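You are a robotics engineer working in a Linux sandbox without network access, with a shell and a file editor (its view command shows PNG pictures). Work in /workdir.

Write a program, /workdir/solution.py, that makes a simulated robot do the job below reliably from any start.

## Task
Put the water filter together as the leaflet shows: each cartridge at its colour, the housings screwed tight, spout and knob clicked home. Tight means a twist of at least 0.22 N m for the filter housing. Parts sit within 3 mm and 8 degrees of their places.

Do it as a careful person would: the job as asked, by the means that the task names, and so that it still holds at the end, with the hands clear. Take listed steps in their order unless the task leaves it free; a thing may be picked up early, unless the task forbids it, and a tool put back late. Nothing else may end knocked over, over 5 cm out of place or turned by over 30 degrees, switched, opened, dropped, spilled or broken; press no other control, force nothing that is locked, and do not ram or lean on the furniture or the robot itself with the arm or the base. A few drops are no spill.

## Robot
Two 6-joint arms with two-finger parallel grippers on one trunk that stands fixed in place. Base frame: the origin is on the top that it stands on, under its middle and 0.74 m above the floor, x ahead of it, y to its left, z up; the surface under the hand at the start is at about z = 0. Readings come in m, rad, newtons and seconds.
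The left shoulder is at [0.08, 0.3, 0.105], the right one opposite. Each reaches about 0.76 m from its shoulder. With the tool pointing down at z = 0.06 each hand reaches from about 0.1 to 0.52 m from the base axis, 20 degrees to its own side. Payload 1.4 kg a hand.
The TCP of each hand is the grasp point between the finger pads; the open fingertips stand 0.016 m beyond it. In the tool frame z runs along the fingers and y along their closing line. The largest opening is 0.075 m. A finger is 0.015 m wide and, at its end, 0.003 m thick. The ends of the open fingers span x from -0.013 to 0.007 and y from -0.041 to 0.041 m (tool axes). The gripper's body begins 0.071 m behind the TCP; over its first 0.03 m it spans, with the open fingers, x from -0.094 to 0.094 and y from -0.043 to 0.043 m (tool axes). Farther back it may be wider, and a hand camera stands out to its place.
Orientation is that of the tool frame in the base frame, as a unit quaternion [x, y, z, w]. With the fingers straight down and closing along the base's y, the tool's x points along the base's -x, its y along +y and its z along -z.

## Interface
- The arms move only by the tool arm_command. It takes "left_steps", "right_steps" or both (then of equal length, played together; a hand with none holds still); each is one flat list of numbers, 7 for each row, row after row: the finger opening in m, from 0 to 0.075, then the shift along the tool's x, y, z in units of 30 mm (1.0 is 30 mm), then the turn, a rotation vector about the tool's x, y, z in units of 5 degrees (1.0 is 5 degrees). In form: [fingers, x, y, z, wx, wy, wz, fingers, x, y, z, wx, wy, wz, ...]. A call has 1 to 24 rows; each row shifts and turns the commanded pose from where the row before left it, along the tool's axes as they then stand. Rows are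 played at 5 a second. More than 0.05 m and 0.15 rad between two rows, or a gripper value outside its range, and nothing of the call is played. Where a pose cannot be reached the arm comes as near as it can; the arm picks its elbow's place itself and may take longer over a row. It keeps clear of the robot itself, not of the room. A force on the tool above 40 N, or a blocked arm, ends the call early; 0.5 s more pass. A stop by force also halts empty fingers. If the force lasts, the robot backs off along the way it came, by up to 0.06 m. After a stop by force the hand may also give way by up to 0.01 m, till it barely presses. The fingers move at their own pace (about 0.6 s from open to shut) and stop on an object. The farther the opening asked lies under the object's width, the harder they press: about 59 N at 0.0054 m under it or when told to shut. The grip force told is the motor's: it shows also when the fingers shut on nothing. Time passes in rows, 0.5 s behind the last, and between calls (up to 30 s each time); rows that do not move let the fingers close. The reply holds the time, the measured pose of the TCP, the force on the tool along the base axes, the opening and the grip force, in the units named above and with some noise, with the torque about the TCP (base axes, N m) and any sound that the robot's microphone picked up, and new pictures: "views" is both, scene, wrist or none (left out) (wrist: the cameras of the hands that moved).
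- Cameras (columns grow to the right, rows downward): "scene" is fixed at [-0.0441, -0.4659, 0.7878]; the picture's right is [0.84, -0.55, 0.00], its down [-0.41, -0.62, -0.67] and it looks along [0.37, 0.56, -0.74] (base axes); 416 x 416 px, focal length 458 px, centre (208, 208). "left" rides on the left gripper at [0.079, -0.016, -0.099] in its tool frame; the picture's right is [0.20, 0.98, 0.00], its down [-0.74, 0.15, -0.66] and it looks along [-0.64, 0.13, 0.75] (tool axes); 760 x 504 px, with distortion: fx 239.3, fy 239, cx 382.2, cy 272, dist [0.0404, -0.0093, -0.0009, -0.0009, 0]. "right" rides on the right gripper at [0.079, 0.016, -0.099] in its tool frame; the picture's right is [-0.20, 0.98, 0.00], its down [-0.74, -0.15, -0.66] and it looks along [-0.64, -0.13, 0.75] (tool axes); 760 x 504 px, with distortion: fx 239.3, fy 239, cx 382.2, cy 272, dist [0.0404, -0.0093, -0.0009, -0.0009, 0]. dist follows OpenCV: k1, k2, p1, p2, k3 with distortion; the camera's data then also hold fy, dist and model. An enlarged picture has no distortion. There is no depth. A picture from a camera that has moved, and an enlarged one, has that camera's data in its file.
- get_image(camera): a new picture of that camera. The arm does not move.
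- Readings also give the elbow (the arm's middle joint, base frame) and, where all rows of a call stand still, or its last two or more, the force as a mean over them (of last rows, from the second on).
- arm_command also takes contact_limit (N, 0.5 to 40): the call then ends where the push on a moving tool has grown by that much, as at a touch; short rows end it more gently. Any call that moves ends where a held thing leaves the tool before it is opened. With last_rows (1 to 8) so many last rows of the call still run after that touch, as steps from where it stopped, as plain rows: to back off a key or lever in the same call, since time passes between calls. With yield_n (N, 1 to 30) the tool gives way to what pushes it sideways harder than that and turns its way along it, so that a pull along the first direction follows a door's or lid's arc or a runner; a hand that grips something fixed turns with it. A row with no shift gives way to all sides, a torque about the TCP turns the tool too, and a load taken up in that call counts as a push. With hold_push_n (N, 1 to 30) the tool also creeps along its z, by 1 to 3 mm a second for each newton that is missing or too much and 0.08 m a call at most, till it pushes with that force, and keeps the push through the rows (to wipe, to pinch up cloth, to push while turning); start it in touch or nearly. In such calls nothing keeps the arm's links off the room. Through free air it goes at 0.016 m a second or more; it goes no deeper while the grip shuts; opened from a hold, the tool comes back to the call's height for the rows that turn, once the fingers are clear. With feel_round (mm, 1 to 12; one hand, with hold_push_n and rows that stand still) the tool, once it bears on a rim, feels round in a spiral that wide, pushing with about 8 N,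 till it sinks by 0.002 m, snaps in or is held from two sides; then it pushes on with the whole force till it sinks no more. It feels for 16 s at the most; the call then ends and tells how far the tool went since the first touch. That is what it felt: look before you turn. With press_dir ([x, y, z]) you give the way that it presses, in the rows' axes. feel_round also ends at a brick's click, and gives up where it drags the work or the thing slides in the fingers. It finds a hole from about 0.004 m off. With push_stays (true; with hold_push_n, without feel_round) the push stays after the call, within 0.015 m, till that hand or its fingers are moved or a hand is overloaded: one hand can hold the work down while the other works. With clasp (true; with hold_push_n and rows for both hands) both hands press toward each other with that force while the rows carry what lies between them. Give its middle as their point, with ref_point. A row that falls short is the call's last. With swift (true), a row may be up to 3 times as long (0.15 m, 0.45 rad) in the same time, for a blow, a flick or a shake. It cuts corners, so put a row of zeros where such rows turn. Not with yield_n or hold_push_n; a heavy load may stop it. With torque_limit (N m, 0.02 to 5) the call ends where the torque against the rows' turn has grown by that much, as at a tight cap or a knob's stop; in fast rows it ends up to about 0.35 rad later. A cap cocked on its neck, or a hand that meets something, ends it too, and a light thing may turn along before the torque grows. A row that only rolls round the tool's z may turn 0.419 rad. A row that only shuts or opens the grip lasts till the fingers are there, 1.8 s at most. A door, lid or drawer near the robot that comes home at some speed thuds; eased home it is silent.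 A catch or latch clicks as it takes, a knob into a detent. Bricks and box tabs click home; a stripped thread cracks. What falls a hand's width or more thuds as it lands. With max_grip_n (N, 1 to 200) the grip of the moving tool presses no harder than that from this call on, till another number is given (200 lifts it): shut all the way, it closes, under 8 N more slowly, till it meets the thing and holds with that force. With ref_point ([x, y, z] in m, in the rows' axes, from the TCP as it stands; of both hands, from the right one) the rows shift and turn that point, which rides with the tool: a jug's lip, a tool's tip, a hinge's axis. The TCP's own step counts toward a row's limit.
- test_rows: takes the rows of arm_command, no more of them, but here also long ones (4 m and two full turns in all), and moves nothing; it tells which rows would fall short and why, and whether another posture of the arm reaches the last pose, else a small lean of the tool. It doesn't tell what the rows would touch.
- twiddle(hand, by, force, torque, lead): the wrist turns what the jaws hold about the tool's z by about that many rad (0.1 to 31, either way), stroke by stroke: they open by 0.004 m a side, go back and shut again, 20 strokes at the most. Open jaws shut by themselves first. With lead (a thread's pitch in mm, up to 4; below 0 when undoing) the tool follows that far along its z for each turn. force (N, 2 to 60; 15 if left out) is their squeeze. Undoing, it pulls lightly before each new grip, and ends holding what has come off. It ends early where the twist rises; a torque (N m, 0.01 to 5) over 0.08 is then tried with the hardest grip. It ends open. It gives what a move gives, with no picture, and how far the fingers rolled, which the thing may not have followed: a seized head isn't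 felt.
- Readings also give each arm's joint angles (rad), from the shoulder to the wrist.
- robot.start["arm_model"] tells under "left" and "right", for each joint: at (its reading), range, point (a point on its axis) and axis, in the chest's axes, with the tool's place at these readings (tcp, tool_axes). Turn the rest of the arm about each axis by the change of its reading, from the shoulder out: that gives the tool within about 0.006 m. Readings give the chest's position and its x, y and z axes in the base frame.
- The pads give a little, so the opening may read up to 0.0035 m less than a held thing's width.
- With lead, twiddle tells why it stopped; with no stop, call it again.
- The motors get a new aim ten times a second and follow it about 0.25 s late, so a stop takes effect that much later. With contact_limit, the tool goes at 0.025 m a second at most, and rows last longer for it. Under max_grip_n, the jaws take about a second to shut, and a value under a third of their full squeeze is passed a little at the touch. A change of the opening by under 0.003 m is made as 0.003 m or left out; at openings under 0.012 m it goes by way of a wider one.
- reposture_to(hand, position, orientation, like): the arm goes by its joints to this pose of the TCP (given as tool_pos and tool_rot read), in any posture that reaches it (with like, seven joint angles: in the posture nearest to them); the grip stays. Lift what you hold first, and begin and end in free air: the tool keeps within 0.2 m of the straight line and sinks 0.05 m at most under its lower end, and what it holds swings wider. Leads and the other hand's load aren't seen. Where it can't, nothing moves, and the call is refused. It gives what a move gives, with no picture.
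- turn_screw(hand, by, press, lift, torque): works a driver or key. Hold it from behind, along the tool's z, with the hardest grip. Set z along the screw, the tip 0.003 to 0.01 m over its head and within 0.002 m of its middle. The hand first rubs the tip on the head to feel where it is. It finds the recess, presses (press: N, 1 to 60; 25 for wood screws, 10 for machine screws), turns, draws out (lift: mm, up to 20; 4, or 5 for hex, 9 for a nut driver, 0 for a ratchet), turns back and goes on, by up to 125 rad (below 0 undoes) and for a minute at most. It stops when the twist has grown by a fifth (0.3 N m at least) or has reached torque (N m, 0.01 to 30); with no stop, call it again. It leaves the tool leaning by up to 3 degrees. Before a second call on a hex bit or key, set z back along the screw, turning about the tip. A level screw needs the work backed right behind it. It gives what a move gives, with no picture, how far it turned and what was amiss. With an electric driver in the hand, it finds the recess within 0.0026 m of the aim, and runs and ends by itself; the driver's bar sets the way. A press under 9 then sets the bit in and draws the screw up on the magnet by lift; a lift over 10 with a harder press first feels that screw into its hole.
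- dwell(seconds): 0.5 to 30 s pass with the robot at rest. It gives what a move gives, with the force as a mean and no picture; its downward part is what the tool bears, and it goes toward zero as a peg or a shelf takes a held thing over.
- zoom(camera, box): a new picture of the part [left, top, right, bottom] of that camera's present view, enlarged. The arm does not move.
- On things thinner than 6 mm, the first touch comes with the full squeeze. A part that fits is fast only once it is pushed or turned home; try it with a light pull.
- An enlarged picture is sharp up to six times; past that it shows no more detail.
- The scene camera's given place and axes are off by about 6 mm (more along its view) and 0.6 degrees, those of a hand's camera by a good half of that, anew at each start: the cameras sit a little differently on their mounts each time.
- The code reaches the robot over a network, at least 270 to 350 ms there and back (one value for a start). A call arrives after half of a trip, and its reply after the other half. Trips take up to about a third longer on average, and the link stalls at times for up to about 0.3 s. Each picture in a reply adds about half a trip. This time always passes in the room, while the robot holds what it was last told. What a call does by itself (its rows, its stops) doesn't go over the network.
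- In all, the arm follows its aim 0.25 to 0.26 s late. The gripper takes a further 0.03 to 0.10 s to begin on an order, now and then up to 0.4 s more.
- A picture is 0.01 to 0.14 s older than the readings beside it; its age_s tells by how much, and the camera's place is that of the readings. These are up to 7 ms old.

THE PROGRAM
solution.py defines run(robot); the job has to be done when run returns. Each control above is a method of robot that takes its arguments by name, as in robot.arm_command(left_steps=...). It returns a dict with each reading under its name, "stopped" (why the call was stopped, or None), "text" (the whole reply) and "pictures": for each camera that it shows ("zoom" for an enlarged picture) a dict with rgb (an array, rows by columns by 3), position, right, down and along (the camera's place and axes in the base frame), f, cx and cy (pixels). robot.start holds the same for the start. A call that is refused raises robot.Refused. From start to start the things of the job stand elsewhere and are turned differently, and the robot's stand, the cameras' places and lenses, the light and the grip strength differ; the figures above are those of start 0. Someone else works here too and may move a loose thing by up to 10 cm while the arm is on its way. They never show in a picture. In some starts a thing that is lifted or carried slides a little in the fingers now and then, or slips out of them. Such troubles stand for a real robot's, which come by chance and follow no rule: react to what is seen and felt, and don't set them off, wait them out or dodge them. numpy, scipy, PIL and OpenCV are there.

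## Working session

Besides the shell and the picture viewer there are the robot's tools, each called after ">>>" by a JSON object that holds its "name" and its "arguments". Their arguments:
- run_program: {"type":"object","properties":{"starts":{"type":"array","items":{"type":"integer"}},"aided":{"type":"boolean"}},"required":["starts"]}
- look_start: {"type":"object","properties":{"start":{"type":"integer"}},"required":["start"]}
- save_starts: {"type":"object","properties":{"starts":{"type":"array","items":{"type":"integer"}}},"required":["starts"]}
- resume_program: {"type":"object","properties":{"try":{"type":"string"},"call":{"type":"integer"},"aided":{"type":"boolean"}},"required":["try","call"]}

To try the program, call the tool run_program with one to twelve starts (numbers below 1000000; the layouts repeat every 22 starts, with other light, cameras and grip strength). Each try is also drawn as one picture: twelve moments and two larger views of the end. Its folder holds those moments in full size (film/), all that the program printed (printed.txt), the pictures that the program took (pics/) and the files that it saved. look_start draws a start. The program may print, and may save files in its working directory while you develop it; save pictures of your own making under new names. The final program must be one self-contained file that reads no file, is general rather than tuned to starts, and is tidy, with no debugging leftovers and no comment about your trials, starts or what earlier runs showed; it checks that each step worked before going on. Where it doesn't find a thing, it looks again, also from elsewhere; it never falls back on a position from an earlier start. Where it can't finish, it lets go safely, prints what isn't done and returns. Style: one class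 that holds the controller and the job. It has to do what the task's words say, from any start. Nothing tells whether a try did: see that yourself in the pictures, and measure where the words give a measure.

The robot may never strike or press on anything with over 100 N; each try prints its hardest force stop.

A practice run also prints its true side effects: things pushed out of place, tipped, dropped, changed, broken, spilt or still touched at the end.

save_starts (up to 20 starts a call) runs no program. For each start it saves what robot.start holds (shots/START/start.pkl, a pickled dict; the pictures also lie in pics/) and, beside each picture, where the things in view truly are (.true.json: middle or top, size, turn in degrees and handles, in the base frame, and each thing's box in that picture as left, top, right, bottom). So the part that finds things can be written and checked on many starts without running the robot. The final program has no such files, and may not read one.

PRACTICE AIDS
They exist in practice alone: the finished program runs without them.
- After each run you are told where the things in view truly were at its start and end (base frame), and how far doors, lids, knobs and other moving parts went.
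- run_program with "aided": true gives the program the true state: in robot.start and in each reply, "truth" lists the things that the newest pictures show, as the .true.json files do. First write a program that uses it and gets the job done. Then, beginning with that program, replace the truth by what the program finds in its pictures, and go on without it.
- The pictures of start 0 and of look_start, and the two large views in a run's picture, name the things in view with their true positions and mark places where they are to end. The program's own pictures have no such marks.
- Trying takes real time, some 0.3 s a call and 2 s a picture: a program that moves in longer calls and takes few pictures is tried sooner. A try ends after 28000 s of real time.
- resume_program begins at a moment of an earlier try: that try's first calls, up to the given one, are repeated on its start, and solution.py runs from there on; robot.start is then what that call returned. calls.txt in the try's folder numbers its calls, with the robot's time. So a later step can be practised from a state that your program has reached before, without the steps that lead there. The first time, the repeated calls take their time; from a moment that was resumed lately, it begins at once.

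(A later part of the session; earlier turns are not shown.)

```bash
cd /workdir/dev; sed -n 1,700p main.py
```

```text
"""Puts the three-stage water filter together with two soft, roughly calibrated arms.

Places are kept in the frame of the filter base: origin on the table under its middle, y along it
toward the first stage, z up. The base is the landmark by which cameras and arms are calibrated.
Poses are 4x4 matrices; a part's frame lies in the middle of its lower end, z along its axis.
"""
import math
from itertools import permutations, product
from types import SimpleNamespace as Record

import cv2
import numpy as np
from scipy.spatial.transform import Rotation

X, Y, Z = np.eye(3)
ORIGIN = np.zeros(3)
WAYS = np.arange(24) * math.tau / 24


# ---------------------------------------------------------------- geometry

def norm(v):
    return np.linalg.norm(v, axis=-1)


def unit(v):
    return v / np.maximum(norm(v), 1e-12)[..., None]


def dot(a, b):
    return np.sum(a * b, -1)


def turn(axis, angle=1.0):
    """Rotation matrices for the rotation vectors axis * angle."""
    v = np.asarray(axis) * np.asarray(angle)[..., None]
    size = norm(v)[..., None, None]
    k = np.cross(np.eye(3), unit(v)[..., None, :])
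    return np.eye(3) + np.sin(size) * k + (1 - np.cos(size)) * (k @ k)


def frame(place=ORIGIN, axes=np.eye(3)):
    pose = np.zeros(np.broadcast_shapes(np.shape(place)[:-1], np.shape(axes)[:-2]) + (4, 4))
    pose[..., :3, :3], pose[..., :3, 3], pose[..., 3, 3] = axes, place, 1
    return pose


def inverse(pose):
    back = np.swapaxes(pose[..., :3, :3], -1, -2)
    return frame(-(back @ pose[..., :3, 3:])[..., 0], back)


def apply(pose, points):
    return np.asarray(points) @ np.swapaxes(pose[..., :3, :3], -1, -2) + pose[..., None, :3, 3]


def shifted(pose, by):
    return frame(pose[..., :3, 3] + by, pose[..., :3, :3])


def nudged(pose, step):
    """The pose shifted by step[:3] and turned about its own origin by step[3:]."""
    return frame(pose[:3, 3] + step[..., :3], turn(step[..., 3:]) @ pose[:3, :3])


def step_between(a, b):
    return np.r_[b[:3, 3] - a[:3, 3], Rotation.from_matrix(b[:3, :3] @ a[:3, :3].T).as_rotvec()]


def subdivided(poses, count):
    """These poses with so many even steps from each to the next."""
    shares = np.arange(count)[:, None] / count
    return np.vstack([nudged(a, shares * step_between(a, b)) for a, b in zip(poses, poses[1:])] + [poses[-1:]])


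def aligned(a, b):
    """The shortest rotation that takes direction a to direction b."""
    axis = np.cross(a, b)
    return turn(unit(axis) if norm(axis) > 1e-9 else X, math.atan2(norm(axis), a @ b))


def grid(*ranges):
    return np.stack(np.meshgrid(*ranges, indexing='ij'), -1).reshape(-1, len(ranges))


def box(middle, half, axes=np.eye(3)):
    return Record(pose=frame(middle, axes), half=np.array(half, float), round=False)


def rod(a, b, radius):
    a, b = np.array(a, float), np.array(b, float)
    return Record(pose=frame((a + b) / 2, aligned(Z, unit(b - a))),
                  half=np.array([radius, radius, norm(b - a) / 2]), round=True)


def placed(pose, solids):
    return [Record(pose=pose @ s.pose, half=s.half, round=s.round) for s in solids]


def distance(points, solids, most=0.1):
    """Signed distance of each point from the nearest solid, up to the most."""
    flat = np.ascontiguousarray(points.reshape(-1, 3).T, np.float32)
    least = np.full(flat.shape[1], most, np.float32)
    low, high = flat.min(1, initial=9) - most, flat.max(1, initial=-9) + most
    for solid in solids:
        middle, axes = solid.pose[:3, 3], solid.pose[:3, :3]
        reach = abs(axes) @ solid.half
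        if np.all((middle + reach > low) & (middle - reach < high)):
            x, y, z = np.abs(np.float32(axes.T) @ flat - np.float32(middle @ axes)[:, None])
            hx, hy, hz = solid.half.tolist()
            over = (np.sqrt(x * x + y * y) - hx, z - hz) if solid.round else (x - hx, y - hy, z - hz)
            outside = np.sqrt(sum(np.maximum(o, 0) ** 2 for o in over))
            least = np.minimum(least, np.where(outside > 0, outside, np.maximum.reduce(over)))
    return least.reshape(points.shape[:-1])


def hidden(eye, points, solids, margin=0.002):
    """Which points have a solid, grown by the margin, between them and the eye."""
    result = np.zeros(len(points), bool)
    for solid in solids:
        to_solid = inverse(solid.pose)
        start = apply(to_solid, eye[None])[0]
        ray = apply(to_solid, points) - start + 1e-12
        half = solid.half + margin
        cuts = np.stack([(-half - start) / ray, (half - start) / ray])
        enter = np.maximum(cuts.min(0).max(1), 0)
        leave = np.minimum(cuts.max(0).min(1), 1 - 3 * abs(margin) / norm(ray))
        hit = enter < leave
        if solid.round:
            nearest = np.clip(-(ray[:, :2] @ start[:2]) / dot(ray[:, :2], ray[:, :2]), enter, leave)
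            hit &= norm(start[:2] + nearest[:, None] * ray[:, :2]) < half[0]
        result |= hit
    return result


# ---------------------------------------------------------------- the arms

JOINT_AXES = np.array([Z, Y, Y, Y, Z, X])
JOINT_PLACES = np.array([(0, 0, 0), (0.02, 0, 0.105), (0, 0, 0.264), (0.245, 0, 0.06), (0.074, 0, 0), (0, 0, 0)])
FLANGE = frame((0.1663, 0, -0.044), turn(Y, math.pi / 2))
LOWEST = np.array([-2.3, -1.2, -1.5359, -1.5359, -1.5359, -2.0595])
HIGHEST = np.array([2.3, 2.0595, 1.2, 1.5359, 1.5359, 2.0595])
USUAL = np.array([0, 0.2, -0.2, 1.0, 0, 0])
FRICTION = np.array([4.5, 11, 10, 6, 6, 5.5]) / 1000        # rad by which each joint trails its aim
STIFFNESS = np.array([80, 80, 80, 10, 10, 10])              # N m per rad
BACKLASH = 0.003
LINK_MASSES = np.array([0, 1.4, 1.0, 0.45, 0.4, 0.7])
LINK_MIDDLES = np.array([(0, 0, 0, 1), (0, 0, 0.132, 1), (0.1225, 0, 0.03, 1), (0.037, 0, 0, 1),
                         (0.02, 0, 0, 1), (0.075, 0, -0.005, 1)])
# Upper arm, forearm and wrist as balls of 0.048 m: their middles in the frames of those links.
ARM_BALLS = {1: [(0, 0, 0.185), (0, 0, 0.264)],
             2: [(0.03, 0, 0.05), (0.1, 0, 0.055), (0.17, 0, 0.06), (0.245, 0, 0.06)],
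             3: [(0.037, 0, 0), (0.074, 0, 0), (0.074, 0, 0.07)]}
WIDEST = 0.075
DOWN = turn(Y, math.pi)

# What makes an arm lie elsewhere than it reads: for each joint an offset, a gain, bending and play
# under gravity, and play against its motion; then shift and turn of the foot and of the camera.
ERROR_MEAN = np.r_[[0] * 6, 0, 6, -4, -10, -2, 0, [0] * 12, -2, [0] * 5, 0, 0, 0, 0, -15, 0, [0] * 6] / 1000
ERROR_SPREAD = np.r_[25, 25, 25, 30, 30, 30, [10] * 6, 3, 4, 4, 15, 15, 15, [4] * 6, 2, 1, 1, 1, 2, 2,
                     15, 15, 5, 8, 9, 20, 0.7, 0.7, 0.7, 4, 4, 4] / 1000
JOINT_SCATTER = 0.002                                       # rad left unexplained by that model

# A finger's sections in the tool frame (mm): z, its far edge in x, its thickness. Its near face is x = 7.
FINGER = np.array([(16, -4, 3), (9, -10.5, 4.2), (0, -18.5, 5.8), (-11, -28, 7.7), (-20, -36, 11),
                   (-34, -49, 17), (-46, -65, 22), (-56, -96, 28), (-70, -96, 29)])
# The edges of a finger that its own camera sees as the outline (mm).
FINGER_OUTER = np.array([(6.9, 2.8, 15.9), (6.9, 5.7, -0.1), (7.1, 7.5, -11), (7.3, 10.8, -19.6),
                         (7.3, 15.4, -30.5), (7.4, 21.1, -44.2), (6.2, 25, -51.2)])
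FINGER_INNER = np.array([(-3.2, 0.2, 17.1), (-10.5, 0.2, 9.2), (-18, 0.2, 0.7), (-34.2, 1.3, -17.7),
                         (-49.9, 2.3, -35.4)])


def links(q):
    """Frames of the six links and of the tool, seen from the arm's foot."""
    joints = frame(JOINT_PLACES, turn(JOINT_AXES, q))
    frames = [joints[..., 0, :, :]]
    for i in range(1, 6):
        frames.append(frames[-1] @ joints[..., i, :, :])
    return np.stack(frames + [frames[-1] @ FLANGE], -3)


def joint_angles(tool):
    """Angles that give the tool this pose seen from the foot, and how far the elbow is still bent."""
    hand = tool @ inverse(FLANGE)
    wrist = hand[..., :3, 3]
    swing = np.arctan2(wrist[..., 1], wrist[..., 0])
    axes = turn(Z, -swing) @ hand[..., :3, :3]
    pitch = (np.arctan2(-axes[..., 2, 0], axes[..., 0, 0]) + math.pi / 2) % math.tau - math.pi / 2
    out = norm(wrist[..., :2]) - 0.02 - 0.074 * np.cos(pitch)
    up = wrist[..., 2] - 0.105 + 0.074 * np.sin(pitch)
    upper, fore, span = 0.264, math.hypot(0.245, 0.06), np.hypot(out, up)
    above = np.arccos(np.clip((upper ** 2 + span ** 2 - fore ** 2) / (2 * upper * span), -1, 1))
    below = np.arccos(np.clip((fore ** 2 + span ** 2 - upper ** 2) / (2 * fore * span), -1, 1))
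    shoulder = math.pi / 2 - np.arctan2(up, out) - above
    forearm = math.atan2(0.06, 0.245) - np.arctan2(up, out) + below
    q = [swing, shoulder, forearm - shoulder, pitch - forearm, np.arcsin(np.clip(axes[..., 1, 0], -1, 1)),
         np.arctan2(-axes[..., 1, 2], axes[..., 1, 1])]
    return np.stack(q, -1), above + below


def new_arm(name):
    side = 1 if name == 'left' else -1
    right, down = unit(np.array([0.2032 * side, 0.9791, -0.0003])), np.array([-0.7386, 0.1532 * side, -0.6565])
    along = unit(np.cross(right, down))
    mount = frame((0.079, -0.0163 * side, -0.099), np.c_[right, np.cross(along, right), along])
    foot = frame((0.06, 0.3 * side, 0))
    return Record(name=name, side=side, told_foot=foot, told_mount=mount, told_mounts=[], foot=foot, mount=mount,
                  errors=ERROR_MEAN.copy(), doubt=np.diag(ERROR_SPREAD ** 2), sightings=[],
                  local=np.zeros(6), local_q=USUAL, q=None, lag=np.zeros(6), way=np.zeros(6),
                  opening=WIDEST, width=WIDEST, held=None, in_hand=None, way_out=None, failed_at=[])


def error_terms(q, way):
    frames = links(q)[..., :6, :, :]
    moments = (frames @ LINK_MIDDLES[:, :, None])[..., :3, 0] * LINK_MASSES[:, None]
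    borne = np.cumsum(LINK_MASSES[::-1])[::-1]
    lever = np.cumsum(moments[..., ::-1, :], -2)[..., ::-1, :] - borne[:, None] * frames[..., :3, 3]
    load = dot((frames[..., :3, :3] @ JOINT_AXES[:, :, None])[..., 0], np.cross(lever, -9.81 * Z))
    return np.stack([np.ones_like(q), q - USUAL, load, np.tanh(load / 0.05), way + 0 * q], -2)


def angle_errors(arm, q, way, local=True):
    errors = np.sum(error_terms(q, way) * arm.errors[:30].reshape(5, 6), -2)
    return errors + local * arm.local * np.exp(-8 * norm(q - arm.local_q) ** 2)[..., None]


def true_foot(arm):
    return nudged(arm.foot, arm.errors[30:36])


def true_links(arm, q=None, way=None, local=True):
    """Where the links and the tool truly are at these readings."""
    q, way = arm.q if q is None else q, arm.way if way is None else way
    return true_foot(arm) @ links(q + angle_errors(arm, q, way, local))


def tool_pose(arm, q=None):
    return true_links(arm, q)[..., 6, :, :]


def readings_for(arm, tool, way=None):
    """The readings at which the tool truly has this pose, and the room (rad) left to the limits."""
    true, bend = joint_angles(inverse(true_foot(arm)) @ tool)
    q = true
    for _ in range(2):
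        q = true - angle_errors(arm, q, arm.way if way is None else way)
    return q, np.minimum(np.minimum(q - LOWEST, HIGHEST - q).min(-1), bend / 2 - 0.15)


def camera_model(arm, q, way, local=False):
    """The hand camera's pose, and how it changes with the arm's errors and with its joints."""
    frames = true_links(arm, q, way, local)
    camera = frames[6] @ nudged(arm.mount, arm.errors[36:])

    def turning(axes, about):
        return np.vstack([np.cross(axes, camera[:3, 3] - about).T, axes.T])

    by_joint = turning((frames[:6, :3, :3] @ JOINT_AXES[:, :, None])[..., 0], frames[:6, :3, 3])
    by_error = np.hstack([by_joint * term for term in error_terms(q, way)]
                         + [np.eye(6)[:, :3], turning(np.eye(3), true_foot(arm)[:3, 3]),
                            np.kron(np.eye(2), frames[6, :3, :3])])
    return camera, by_error, by_joint


def model_scatter(by_joint):
    return by_joint @ by_joint.T * JOINT_SCATTER ** 2 + np.diag([0.0003] * 3 + [0.001] * 3) ** 2


def calibrate(arm):
    """Fits the arm's errors to all its sightings of the base; the last one also corrects it locally."""
    if not arm.sightings:
        return
    for _ in range(2):
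        weight = np.diag(ERROR_SPREAD ** -2.0)
        pull = weight @ (ERROR_MEAN - arm.errors)
        for seen in arm.sightings:
            camera, by_error, by_joint = camera_model(arm, seen.q, seen.way)
            soften = np.linalg.inv(np.eye(6) + seen.weight @ model_scatter(by_joint))
            miss = step_between(camera, seen.pose)
            known = soften @ seen.weight
            trust = 1.0 if seen is arm.sightings[-1] else 1 / (1 + miss @ known @ miss / 40)
            weight += trust * by_error.T @ known @ by_error
            pull += trust * by_error.T @ (known @ miss + soften @ seen.pull)
        arm.doubt = np.linalg.inv(weight)
        arm.errors = arm.errors + arm.doubt @ pull
    seen = arm.sightings[-1]
    camera, _, by_joint = camera_model(arm, seen.q, seen.way)
    weight = by_joint.T @ seen.weight @ by_joint + np.eye(6) / (1.5 * JOINT_SCATTER) ** 2
    arm.local = np.linalg.solve(weight, by_joint.T @ (seen.weight @ step_between(camera, seen.pose) + seen.pull))
    arm.local_q = seen.q


def finger_points(opening):
    """Points (m) on the skin of the two fingers, one array for each."""
    points = [(x, y, z) for z, far, thick in FINGER for y in (0.03 * (16 - z), thick)
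              for x in np.linspace(far, 7, 2 + int((7 - far) / (10 if z > -30 else 22)))]
    return [(np.array(points) / 1000 + Y * opening / 2) * [1, side, 1] for side in (1, -1)]


def hand_balls(side, opening):
    """The hand as balls (x, y, z, radius) in the tool frame."""
    lens = np.array([0.088, -0.018 * side, -0.111])
    balls = [(*p, 0) for finger in finger_points(opening) for p in finger]
    balls += [(x, y, -0.078, 0.016) for x in np.linspace(-0.082, -0.005, 5) for y in (-0.033, -0.011, 0.011, 0.033)]
    balls += [(-0.044, 0, z, 0.034) for z in (-0.11, -0.135)] + [(*lens, 0.022)]
    balls += [(*p, 0.013) for p in np.linspace((-0.005, 0, -0.122), lens, 5)[:-1]]
    return np.array(balls)


def link_balls(frames):
    return np.concatenate([apply(frames[..., link, :, :], middles) for link, middles in ARM_BALLS.items()], -2)


def arm_solids(arm, q=None):
    frames, reach = true_links(arm, q), arm.width / 2 + 0.029
    pieces = {1: [rod((0, 0, -0.04), (0, 0, 0.304), 0.05)], 2: [rod((-0.02, 0, 0.045), (0.285, 0, 0.06), 0.05)],
              3: [rod((-0.04, 0, 0), (0.114, 0, 0), 0.05), rod((0.074, 0, 0), (0.074, 0, 0.11), 0.045)],
              6: [box((-0.044, 0, -0.07), (0.052, reach, 0.022)), rod((-0.044, 0, -0.09), (-0.044, 0, -0.2), 0.04),
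                  box((-0.018, 0, -0.016), (0.028, reach - 0.012, 0.033)),
                  box((0.05, 0, -0.114), (0.055, 0.032, 0.018))]}
    return [solid for link, solids in pieces.items() for solid in placed(frames[link], solids)]


def tool_axes(heading, tilt):
    """Fingers down, their tips leaning by the tilt toward the heading, the camera on the other side."""
    return turn(Z, heading) @ turn(Y, -np.asarray(tilt)) @ DOWN
< truncated lines 328-453 >
...'nkj,nj->nk', slopes, across), peak[rows, best] & (at > 10)


def fit_pose(pose, prior, doubt, evidence, reaches, sign=1):
    """Lays edges on pictures by moving a thing (sign 1) or the camera (sign -1).

    evidence(pose, reach) lists views with the edges that they should show. The prior pose and its
    covariance hold what the pictures leave open. Blur may make a thing look a little larger or smaller,
    so that is fitted as a seventh unknown.
    """
    prior_weight = np.diag([0.0] * 6 + [2.0 if sign > 0 else 1e9])
    prior_weight[:6, :6] = np.linalg.inv(doubt)
    for reach in reaches:
        offs, slopes, expected = [np.zeros(0)], [np.zeros((0, 6))], 0
        for view, edges in evidence(pose, reach):
            if len(edges):
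                off, slope, found = trace(view, edges, reach)
                offs.append(off[found])
                slopes.append(sign * np.hstack([slope, np.cross(edges[:, :3] - pose[:3, 3], slope)])[found])
                expected += len(edges)
        off, slope = np.concatenate(offs), np.insert(np.vstack(slopes), 6, 1, 1)
        step, home = np.zeros(7), np.r_[step_between(pose, prior), 0]
        for scale in (reach, reach / 2, reach / 4, reach / 4):
            trust = 1 / (1 + ((off - slope @ step) / scale) ** 2) / max(0.8, reach / 3) ** 2
            weight = slope.T @ (trust[:, None] * slope)
            step = np.linalg.solve(weight + prior_weight, slope.T @ (trust * off) + prior_weight @ home)
        pose = nudged(pose, step[:6])
    left = off - slope @ step
    good, away = int(np.sum(abs(left) < reaches[-1] / 2)), np.r_[step_between(prior, pose), step[6]]
    support = np.sum(2.5 / (1 + (left / 0.8) ** 2)) - expected - away @ prior_weight @ away
    return Record(pose=pose, weight=weight[:6, :6], pull=slope.T[:6] @ (trust * left), good=good,
                  share=good / max(expected, 1), support=support)


def best_move(view, edges, moves, width):
    """Of these rigid moves, the one that lays the edges on the most contrast, width pixels to each side."""
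    rays = edges[:, :3] - view.pose[:3, 3]
    out = unit(np.cross(rays, edges[:, 3:6]))
    out *= (np.sign(dot(out, edges[:, 6:9])) * width * norm(rays) / view.focal[0])[:, None]
    scores = []
    for batch in np.array_split(moves, len(moves) // 1000 + 1):
        pixels = [project(view, apply(batch, edges[:, :3] + side * out)) for side in (-1, 1)]
        inner, outer = (dot(sample(view.image, p), edges[:, 9:]) for p in pixels)
        free = sample(view.free, pixels[0], cv2.INTER_NEAREST) * sample(view.free, pixels[1], cv2.INTER_NEAREST)
        scores.append(np.sum(np.clip(inner - outer, -30, 50) * free, 1))
    return moves[np.argmax(np.concatenate(scores))]


def fit_mount(arm, views):
    """Finds the camera's true place on the hand from the outline of the open fingers."""
    view = Record(**{**vars(views[0]), 'image': np.mean([v.image for v in views], 0), 'pose': arm.told_mount,
                     'free': np.ones_like(views[0].free)})
    rows = []
    for mirror in ([1, 1, 1], [1, -1, 1]):
        outer, inner = ((corners / 1000 + Y * WIDEST / 2) * mirror for corners in (FINGER_OUTER, FINGER_INNER))
        rows += [line(a, b, 5, Y * mirror, -LIGHT) for a, b in zip(outer, outer[1:])]
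        rows += [line(a, b, 4, -Y * mirror, -LIGHT) for a, b in zip(inner, inner[1:])]
        rows.append(line(outer[0] - 0.0026 * Y * mirror, outer[0], 1, Z, -LIGHT))
    edges, axes = np.vstack(rows), arm.told_mount[:3, :3]
    across = np.arange(-0.012, 0.0121, 0.0015)
    move = best_move(view, edges, frame(grid(across, across, np.arange(-0.022, 0.0221, 0.002)) @ axes.T), 3)

    def evidence(pose, _):
        view.pose = pose
        return [(view, edges)]

    spread = np.kron(np.eye(2), axes) * [0.003, 0.003, 0.006, 0.003, 0.003, 0.003]
    return fit_pose(inverse(move) @ arm.told_mount, arm.told_mount, spread @ spread.T, evidence,
                    (6, 4, 3, 2, 1.5), -1)


# ---------------------------------------------------------------- the filter and its parts

BASE_TOP, BOARD_TOP = 0.0455, 0.01
BASE = box((0, 0, (BOARD_TOP + BASE_TOP) / 2), (0.05, 0.165, (BASE_TOP - BOARD_TOP) / 2))
BOARD = box((0.0743, -0.0003, BOARD_TOP / 2), (0.165, 0.36, BOARD_TOP / 2))
TABLE = box((0, 0, -0.5), (2, 2, 0.5))
LEAFLET = box((0.443, 0, 0.072), (0.1, 0.3, 0.2), turn(Y, 0.52))
WALLS = [box((0.95, 0, 0), (0.5, 2, 2)), box((0, 1.3, 0), (2, 0.5, 2)), box((0, -1.285, 0), (2, 0.5, 2))]
CLUTTER = box((0.05, 0, 0), (0.4, 0.775, 0.125))            # the layer over the table in which loose parts may turn up
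NECKS = np.array([(0, y, BASE_TOP) for y in (0.12, 0.038, -0.044)])
LABELS = NECKS - 0.0387 * X
NECK_TOP, SPIGOT_TOP = 0.0615, 0.08
STEM, STEM_TOP = np.array([-0.026, -0.114, BASE_TOP]), 0.06
SOCKET, SOCKET_TOP = np.array([0.02, -0.138, BASE_TOP]), 0.063
HOLDER, HOLDER_TOP = np.array([0.15, -0.16, BOARD_TOP]), 0.028
RAIL_TOP = 0.019
RESTS = np.array([(0.135, y, 0.0145) for y in (0.195, 0.103, 0.011)])       # pairs of rails, for a seal each
RAILS = [box(rest + side * Y, (0.031, 0.002, 0.0045)) for rest in RESTS for side in (-0.0135, 0.0135)]


def post(foot, top, radius):
    return rod(foot, (foot[0], foot[1], top), radius)


FITTINGS = [post(neck, top, radius) for neck in NECKS for top, radius in ((NECK_TOP, 0.022), (SPIGOT_TOP, 0.006))] \
    + [post(STEM, STEM_TOP, 0.004), post(SOCKET, SOCKET_TOP, 0.012), post(HOLDER, HOLDER_TOP, 0.011)] + RAILS
FLOORS = [BOARD] + [box(rest, (0.031, 0.016, 0.0045)) for rest in RESTS] + [BASE]

# Tints: the direction of a colour in the log ratios of red and blue to green, and its least strength.
TINTS = {'yellow': (0.2, -0.98, 0.25), 'red': (0.96, -0.29, 0.4), 'blue': (-0.75, 0.66, 0.12),
         'teal': (-0.99, -0.1, 0.4)}
CARTRIDGE_COLOURS = ('black', 'yellow', 'red')
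COLOURS = ['unseen', 'plain', 'dusky', 'black', 'chrome', *TINTS]
HUES = {'yellow': np.array([0.5, 0.5, -1]), 'red': np.array([1, -0.5, -0.5]), 'black': -LIGHT,
        'blue': np.array([-1, 0, 1]), 'teal': np.array([-1, 0.7, 0.3]), 'chrome': ANY}
SPOUT_LINE = np.array([(0, 0, z) for z in np.arange(0.056, 0.112, 0.008)]
                      + [(0.032 - 0.032 * math.cos(a), 0, 0.1165 + 0.032 * math.sin(a))
                         for a in np.linspace(0, 2.9, 12)])


def probes(inside, outside):
    """Points that should and should not show a part's colour, with weights.

    Their coordinates (mm) run across the line of sight, toward the eye, toward the rim that outlines the
    top, and along the axis.
    """
    return np.vstack([np.c_[np.array(points) / 1000, np.full(len(points), weight / len(points))]
                      for points, weight in ((inside, 1), (outside, -1.5))])


def solid_probes(radius, length, rows):
    def outline(r, beyond):
        sides = [(side * r, 0, 0, z) for side in (-1, 1) for z in np.linspace(0.1, 0.9, rows) * length]
        return sides + [(r * math.sin(a), 0, way * r * math.cos(a), z) for a in (-0.8, 0, 0.8)
                        for way, z in ((1, length + beyond), (-1, -beyond))]

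    return probes(outline(0.75 * radius, -3) + [(0, 0, 0, length / 2)], outline(radius + 4, 2))


def round_kind(name, radius, length, **details):
    skin = [(*(radius * out + z * Z), 0) for z in np.linspace(0, length, 2 + int(length / 0.02)) for out in spokes(12)]
    return Record(name=name, radius=radius, length=length, solids=[rod(ORIGIN, length * Z, radius)],
                  skin=np.array(skin), **details)


# A part is gripped at one of the heights on its axis, or that far aside of it, with the tool tilted against
# it by one of the tilts (degrees), and pinched so far beyond the TCP. On its way down to its seat it is
# measured anew at each of the stops.
SEAL = round_kind(
    'seal', 0.028, 0.004, width=0.005, heights=(0.0015,), asides=(-0.0255, 0.0255), tilts=(0, 10, 20),
    pinch=0.013, squeeze=15, stops=(0.019, 0.003, 0),
    probes=probes(np.c_[25.5 * spokes(16), [2] * 16], np.c_[np.vstack([17 * spokes(8), 34 * spokes(8)]), [2] * 16]))
CARTRIDGE = round_kind(
    'cartridge', 0.0172, 0.09, width=0.0345, heights=(0.076, 0.06, 0.045), asides=(0,), tilts=range(-90, 91, 15),
    pinch=0.003, squeeze=35, stops=(0.024, 0.022),
    probes=probes([(x, y, 0, z) for x, y in ((-12, 12), (0, 17), (12, 12)) for z in (14, 35, 55, 76)],
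                  [(x, 0, 0, z) for x in (-22, 22) for z in (20, 45, 70)]
                  + [(x, 16, 0, z) for x in (-8, 8) for z in (3, 87)] + [(0, 0, 13, 90), (0, 0, -13, 0)]))
HOUSING = round_kind(
    'housing', 0.0268, 0.112, width=0.052, heights=(0.1, 0.075, 0.056, 0.025), asides=(0,), tilts=range(-90, 91, 15),
    pinch=0.002, squeeze=40, stops=(0.099, 0.08, 0.008, 0.005), probes=solid_probes(27, 112, 4))
KNOB = round_kind(
    'knob', 0.0127, 0.022, width=0.025, heights=(0.013,), asides=(0,), tilts=range(-90, 91, 15),
    pinch=0.008, squeeze=45, stops=(0.015, 0.013), probes=solid_probes(13, 22, 2))
SPOUT = Record(
    name='spout', radius=0.007, length=0.153, width=0.008, heights=(0.11, 0.1, 0.085), asides=(0,),
    tilts=range(-80, 81, 20), pinch=0.002, squeeze=200, stops=(0.02, 0.018),
    solids=[rod(ORIGIN, 0.05 * Z, 0.009), rod(0.05 * Z, SPOUT_LINE[7], 0.0045)]
    + [rod(a, 2 * b - a, 0.0055) for a, b in zip(SPOUT_LINE[7::2], SPOUT_LINE[8::2])],
    skin=np.array([(0, 0, z, 0.009) for z in (0.009, 0.022, 0.035, 0.048)] + [(*p, 0.006) for p in SPOUT_LINE]),
    probes=probes([(0, 0, 0, z) for z in (6, 20, 30, 40)] + [(x, 0, 0, z) for x, _, z in 1000 * SPOUT_LINE[1::2]],
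                  [(x, 0, 0, z) for x in (-11, 11) for z in (6, 60, 80, 100, 120)] + [(0, 0, 0, -10), (0, 0, 0, 150)]
                  + [(32, 0, 0, 137), (32, 0, 0, 160), (52, 0, 0, 122), (75, 0, 0, 126)]))
# The ways in which a seal can hang on the rim of its neck.
ASKEW = np.vstack([frame(ORIGIN, turn(Z, WAYS)) @ frame((off, 0, rise), turn(Y, tilt))
                   for off, rise, tilt in ((0.001, 0.0075, 0.32), (0.0065, 0.0095, 0.39))])
THREAD = 0.0095                                             # how far a housing sinks as it is screwed on
SNAP = 0.002                                                # and the spout as it clicks
TIGHT = 0.22                                                # N m


def leaflet_steps(label_colours):
    """Each step: the kind and colour of its part, the seat where the part is let go, and its home under that."""
    def step(kind, colour, place, height, sink=0.0, heading=0.0):
        home = frame((*place[:2], height), turn(Z, heading))
        return Record(kind=kind, colour=colour, home=home, seat=shifted(home, sink * Z), part=None, tries=0)

    return [step(SEAL, 'black', neck, BASE_TOP, 0.019) for neck in NECKS] \
        + [step(CARTRIDGE, colour, neck, NECK_TOP) for neck, colour in zip(NECKS, label_colours)] \
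        + [step(HOUSING, 'blue', neck, 0.0495, THREAD) for neck in NECKS] \
        + [step(KNOB, 'teal', STEM, 0.049), step(SPOUT, 'chrome', SOCKET, 0.046, SNAP, -math.pi / 2)]


def rim_edges(eye, radius, height, way, rounding, colour, side=1):
    """The outline of a round part's rounded rim at the end that faces this way; side -1 for the rim of a hole."""
    rim = circle(height * Z - way * rounding, radius - side * rounding, 32, colour)
    out = side * rim[:, 6:9]
    normal = unit(np.cross(rim[:, 3:6], eye - rim[:, :3]))
    normal *= np.sign(dot(normal, out + way))[:, None]
    on_rounding = (dot(normal, out) > 0) & (normal @ way > 0)
    return edge_rows(rim[:, :3] + rounding * normal, rim[:, 3:6], normal, colour, on_rounding)


def band_edges(eye, radius, ends, colour, roundings=(None, None), count=10):
    """The outline of a stretch of a round part. An end with no rounding only borders on the next stretch."""
    low, high = ends[0] * Z, ends[1] * Z
    sides = [grazing(low, high, radius, eye, sign * np.cross(Z, eye)) for sign in (1, -1)]
    rows = [line(low + radius * out, high + radius * out, count, out, colour, norm(eye[:2]) > 1.2 * radius)
            for out in sides]
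    for end, way, rounding in zip(ends, (-Z, Z), roundings):
        if rounding is None:
            rim = circle(end * Z, radius, 32, colour)
            rows.append(edge_rows(rim[:, :3], rim[:, 3:6], way, colour, dot(rim[:, 6:9], unit(eye - rim[:, :3])) > 0.2))
        else:
            rows.append(rim_edges(eye, radius, end, way, rounding, colour))
    return np.vstack(rows)


def part_edges(part, eye):
    """The edges that the part shows to an eye, both in the part's frame."""
    kind, colour = part.kind, HUES[part.colour]
    if kind is SEAL:
        return np.vstack([rim_edges(eye, radius, height, way, 0.001, colour, side)
                          for radius, side in ((0.028, 1), (0.023, -1)) for height, way in ((0, -Z), (0.004, Z))])
    if kind is CARTRIDGE:
        ends = (0, -1), (kind.length, 1)
        bores = [circle(z * Z, 0.0063, 12, -LIGHT, way * unit(eye - z * Z)[2] > 0.35) for z, way in ends]
        rims = [rim_edges(eye, 0.0177, z, way * Z, 0.0005, ANY)[::2] for z, way in ends]
        return np.vstack([band_edges(eye, 0.0172, (0.0075, 0.0825), colour, count=16)] + bores + rims)
    if kind is HOUSING:
        rows = np.vstack([band_edges(eye, 0.0264, (0.094, 0.112), colour, (None, 0.003), 4),
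                          band_edges(eye, 0.0268, (0, 0.016), colour, (0, None), 3)])
        inner = (rows[:, 2] > 0.015) & (rows[:, 2] < 0.095) & (abs(rows[:, 8]) == 1)
        rows[inner, 9:] = ANY
        rows[inner & (rows[:, 8] * (eye[2] - rows[:, 2]) > 0), :2] *= 0.865       # seen through the clear wall
        tube = band_edges(eye, 0.0255, (0.022, 0.088), ANY, count=8)
        return np.vstack([rows, tube[abs(tube[:, 5]) > 0.5]])
    if kind is KNOB:
        return band_edges(eye, 0.0127, (0, 0.022), colour, (0.0005, 0.003), 5)
    rows = [band_edges(eye, 0.009, (0.015, 0.047), ANY, count=8), rim_edges(eye, 0.005, 0, -Z, 0.001, ANY)[::2]]
    for a, b in zip(SPOUT_LINE, SPOUT_LINE[1:]):
        for sign in (1, -1):
            out = grazing(a, b, 0.0045, eye, sign * np.cross(b - a, eye - a))
            rows.append(line(a + 0.0045 * out, b + 0.0045 * out, 2, out, ANY, abs(unit(b - a) @ unit(eye - a)) < 0.9))
    return np.vstack(rows)


def station_edges(eye, rough=False):
    """Edges of base, board and labels. A rough search leaves out the edge that the leaflet stands near."""
    board = slab_outline(BOARD, 0.003, 0.025, eye, 0.016, -LIGHT)
    rows = [slab_outline(BASE, 0.0059, 0.008, eye, 0.008, LIGHT), board[~(rough & (board[:, 0] > 0.225))]]
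    for neck, label in zip(NECKS, LABELS):
        for side in (1, -1):
            long_side, short_side = label + side * 0.0054 * X, label + side * 0.0199 * Y
            rows.append(line(long_side - 0.017 * Y, long_side + 0.017 * Y, 8, side * X, INK))
            rows.append(line(short_side - 0.004 * X, short_side + 0.004 * X, 4, side * Y, INK))
        rows.append(circle(neck + (SPIGOT_TOP - BASE_TOP) * Z, 0.003, 8, -LIGHT))
```

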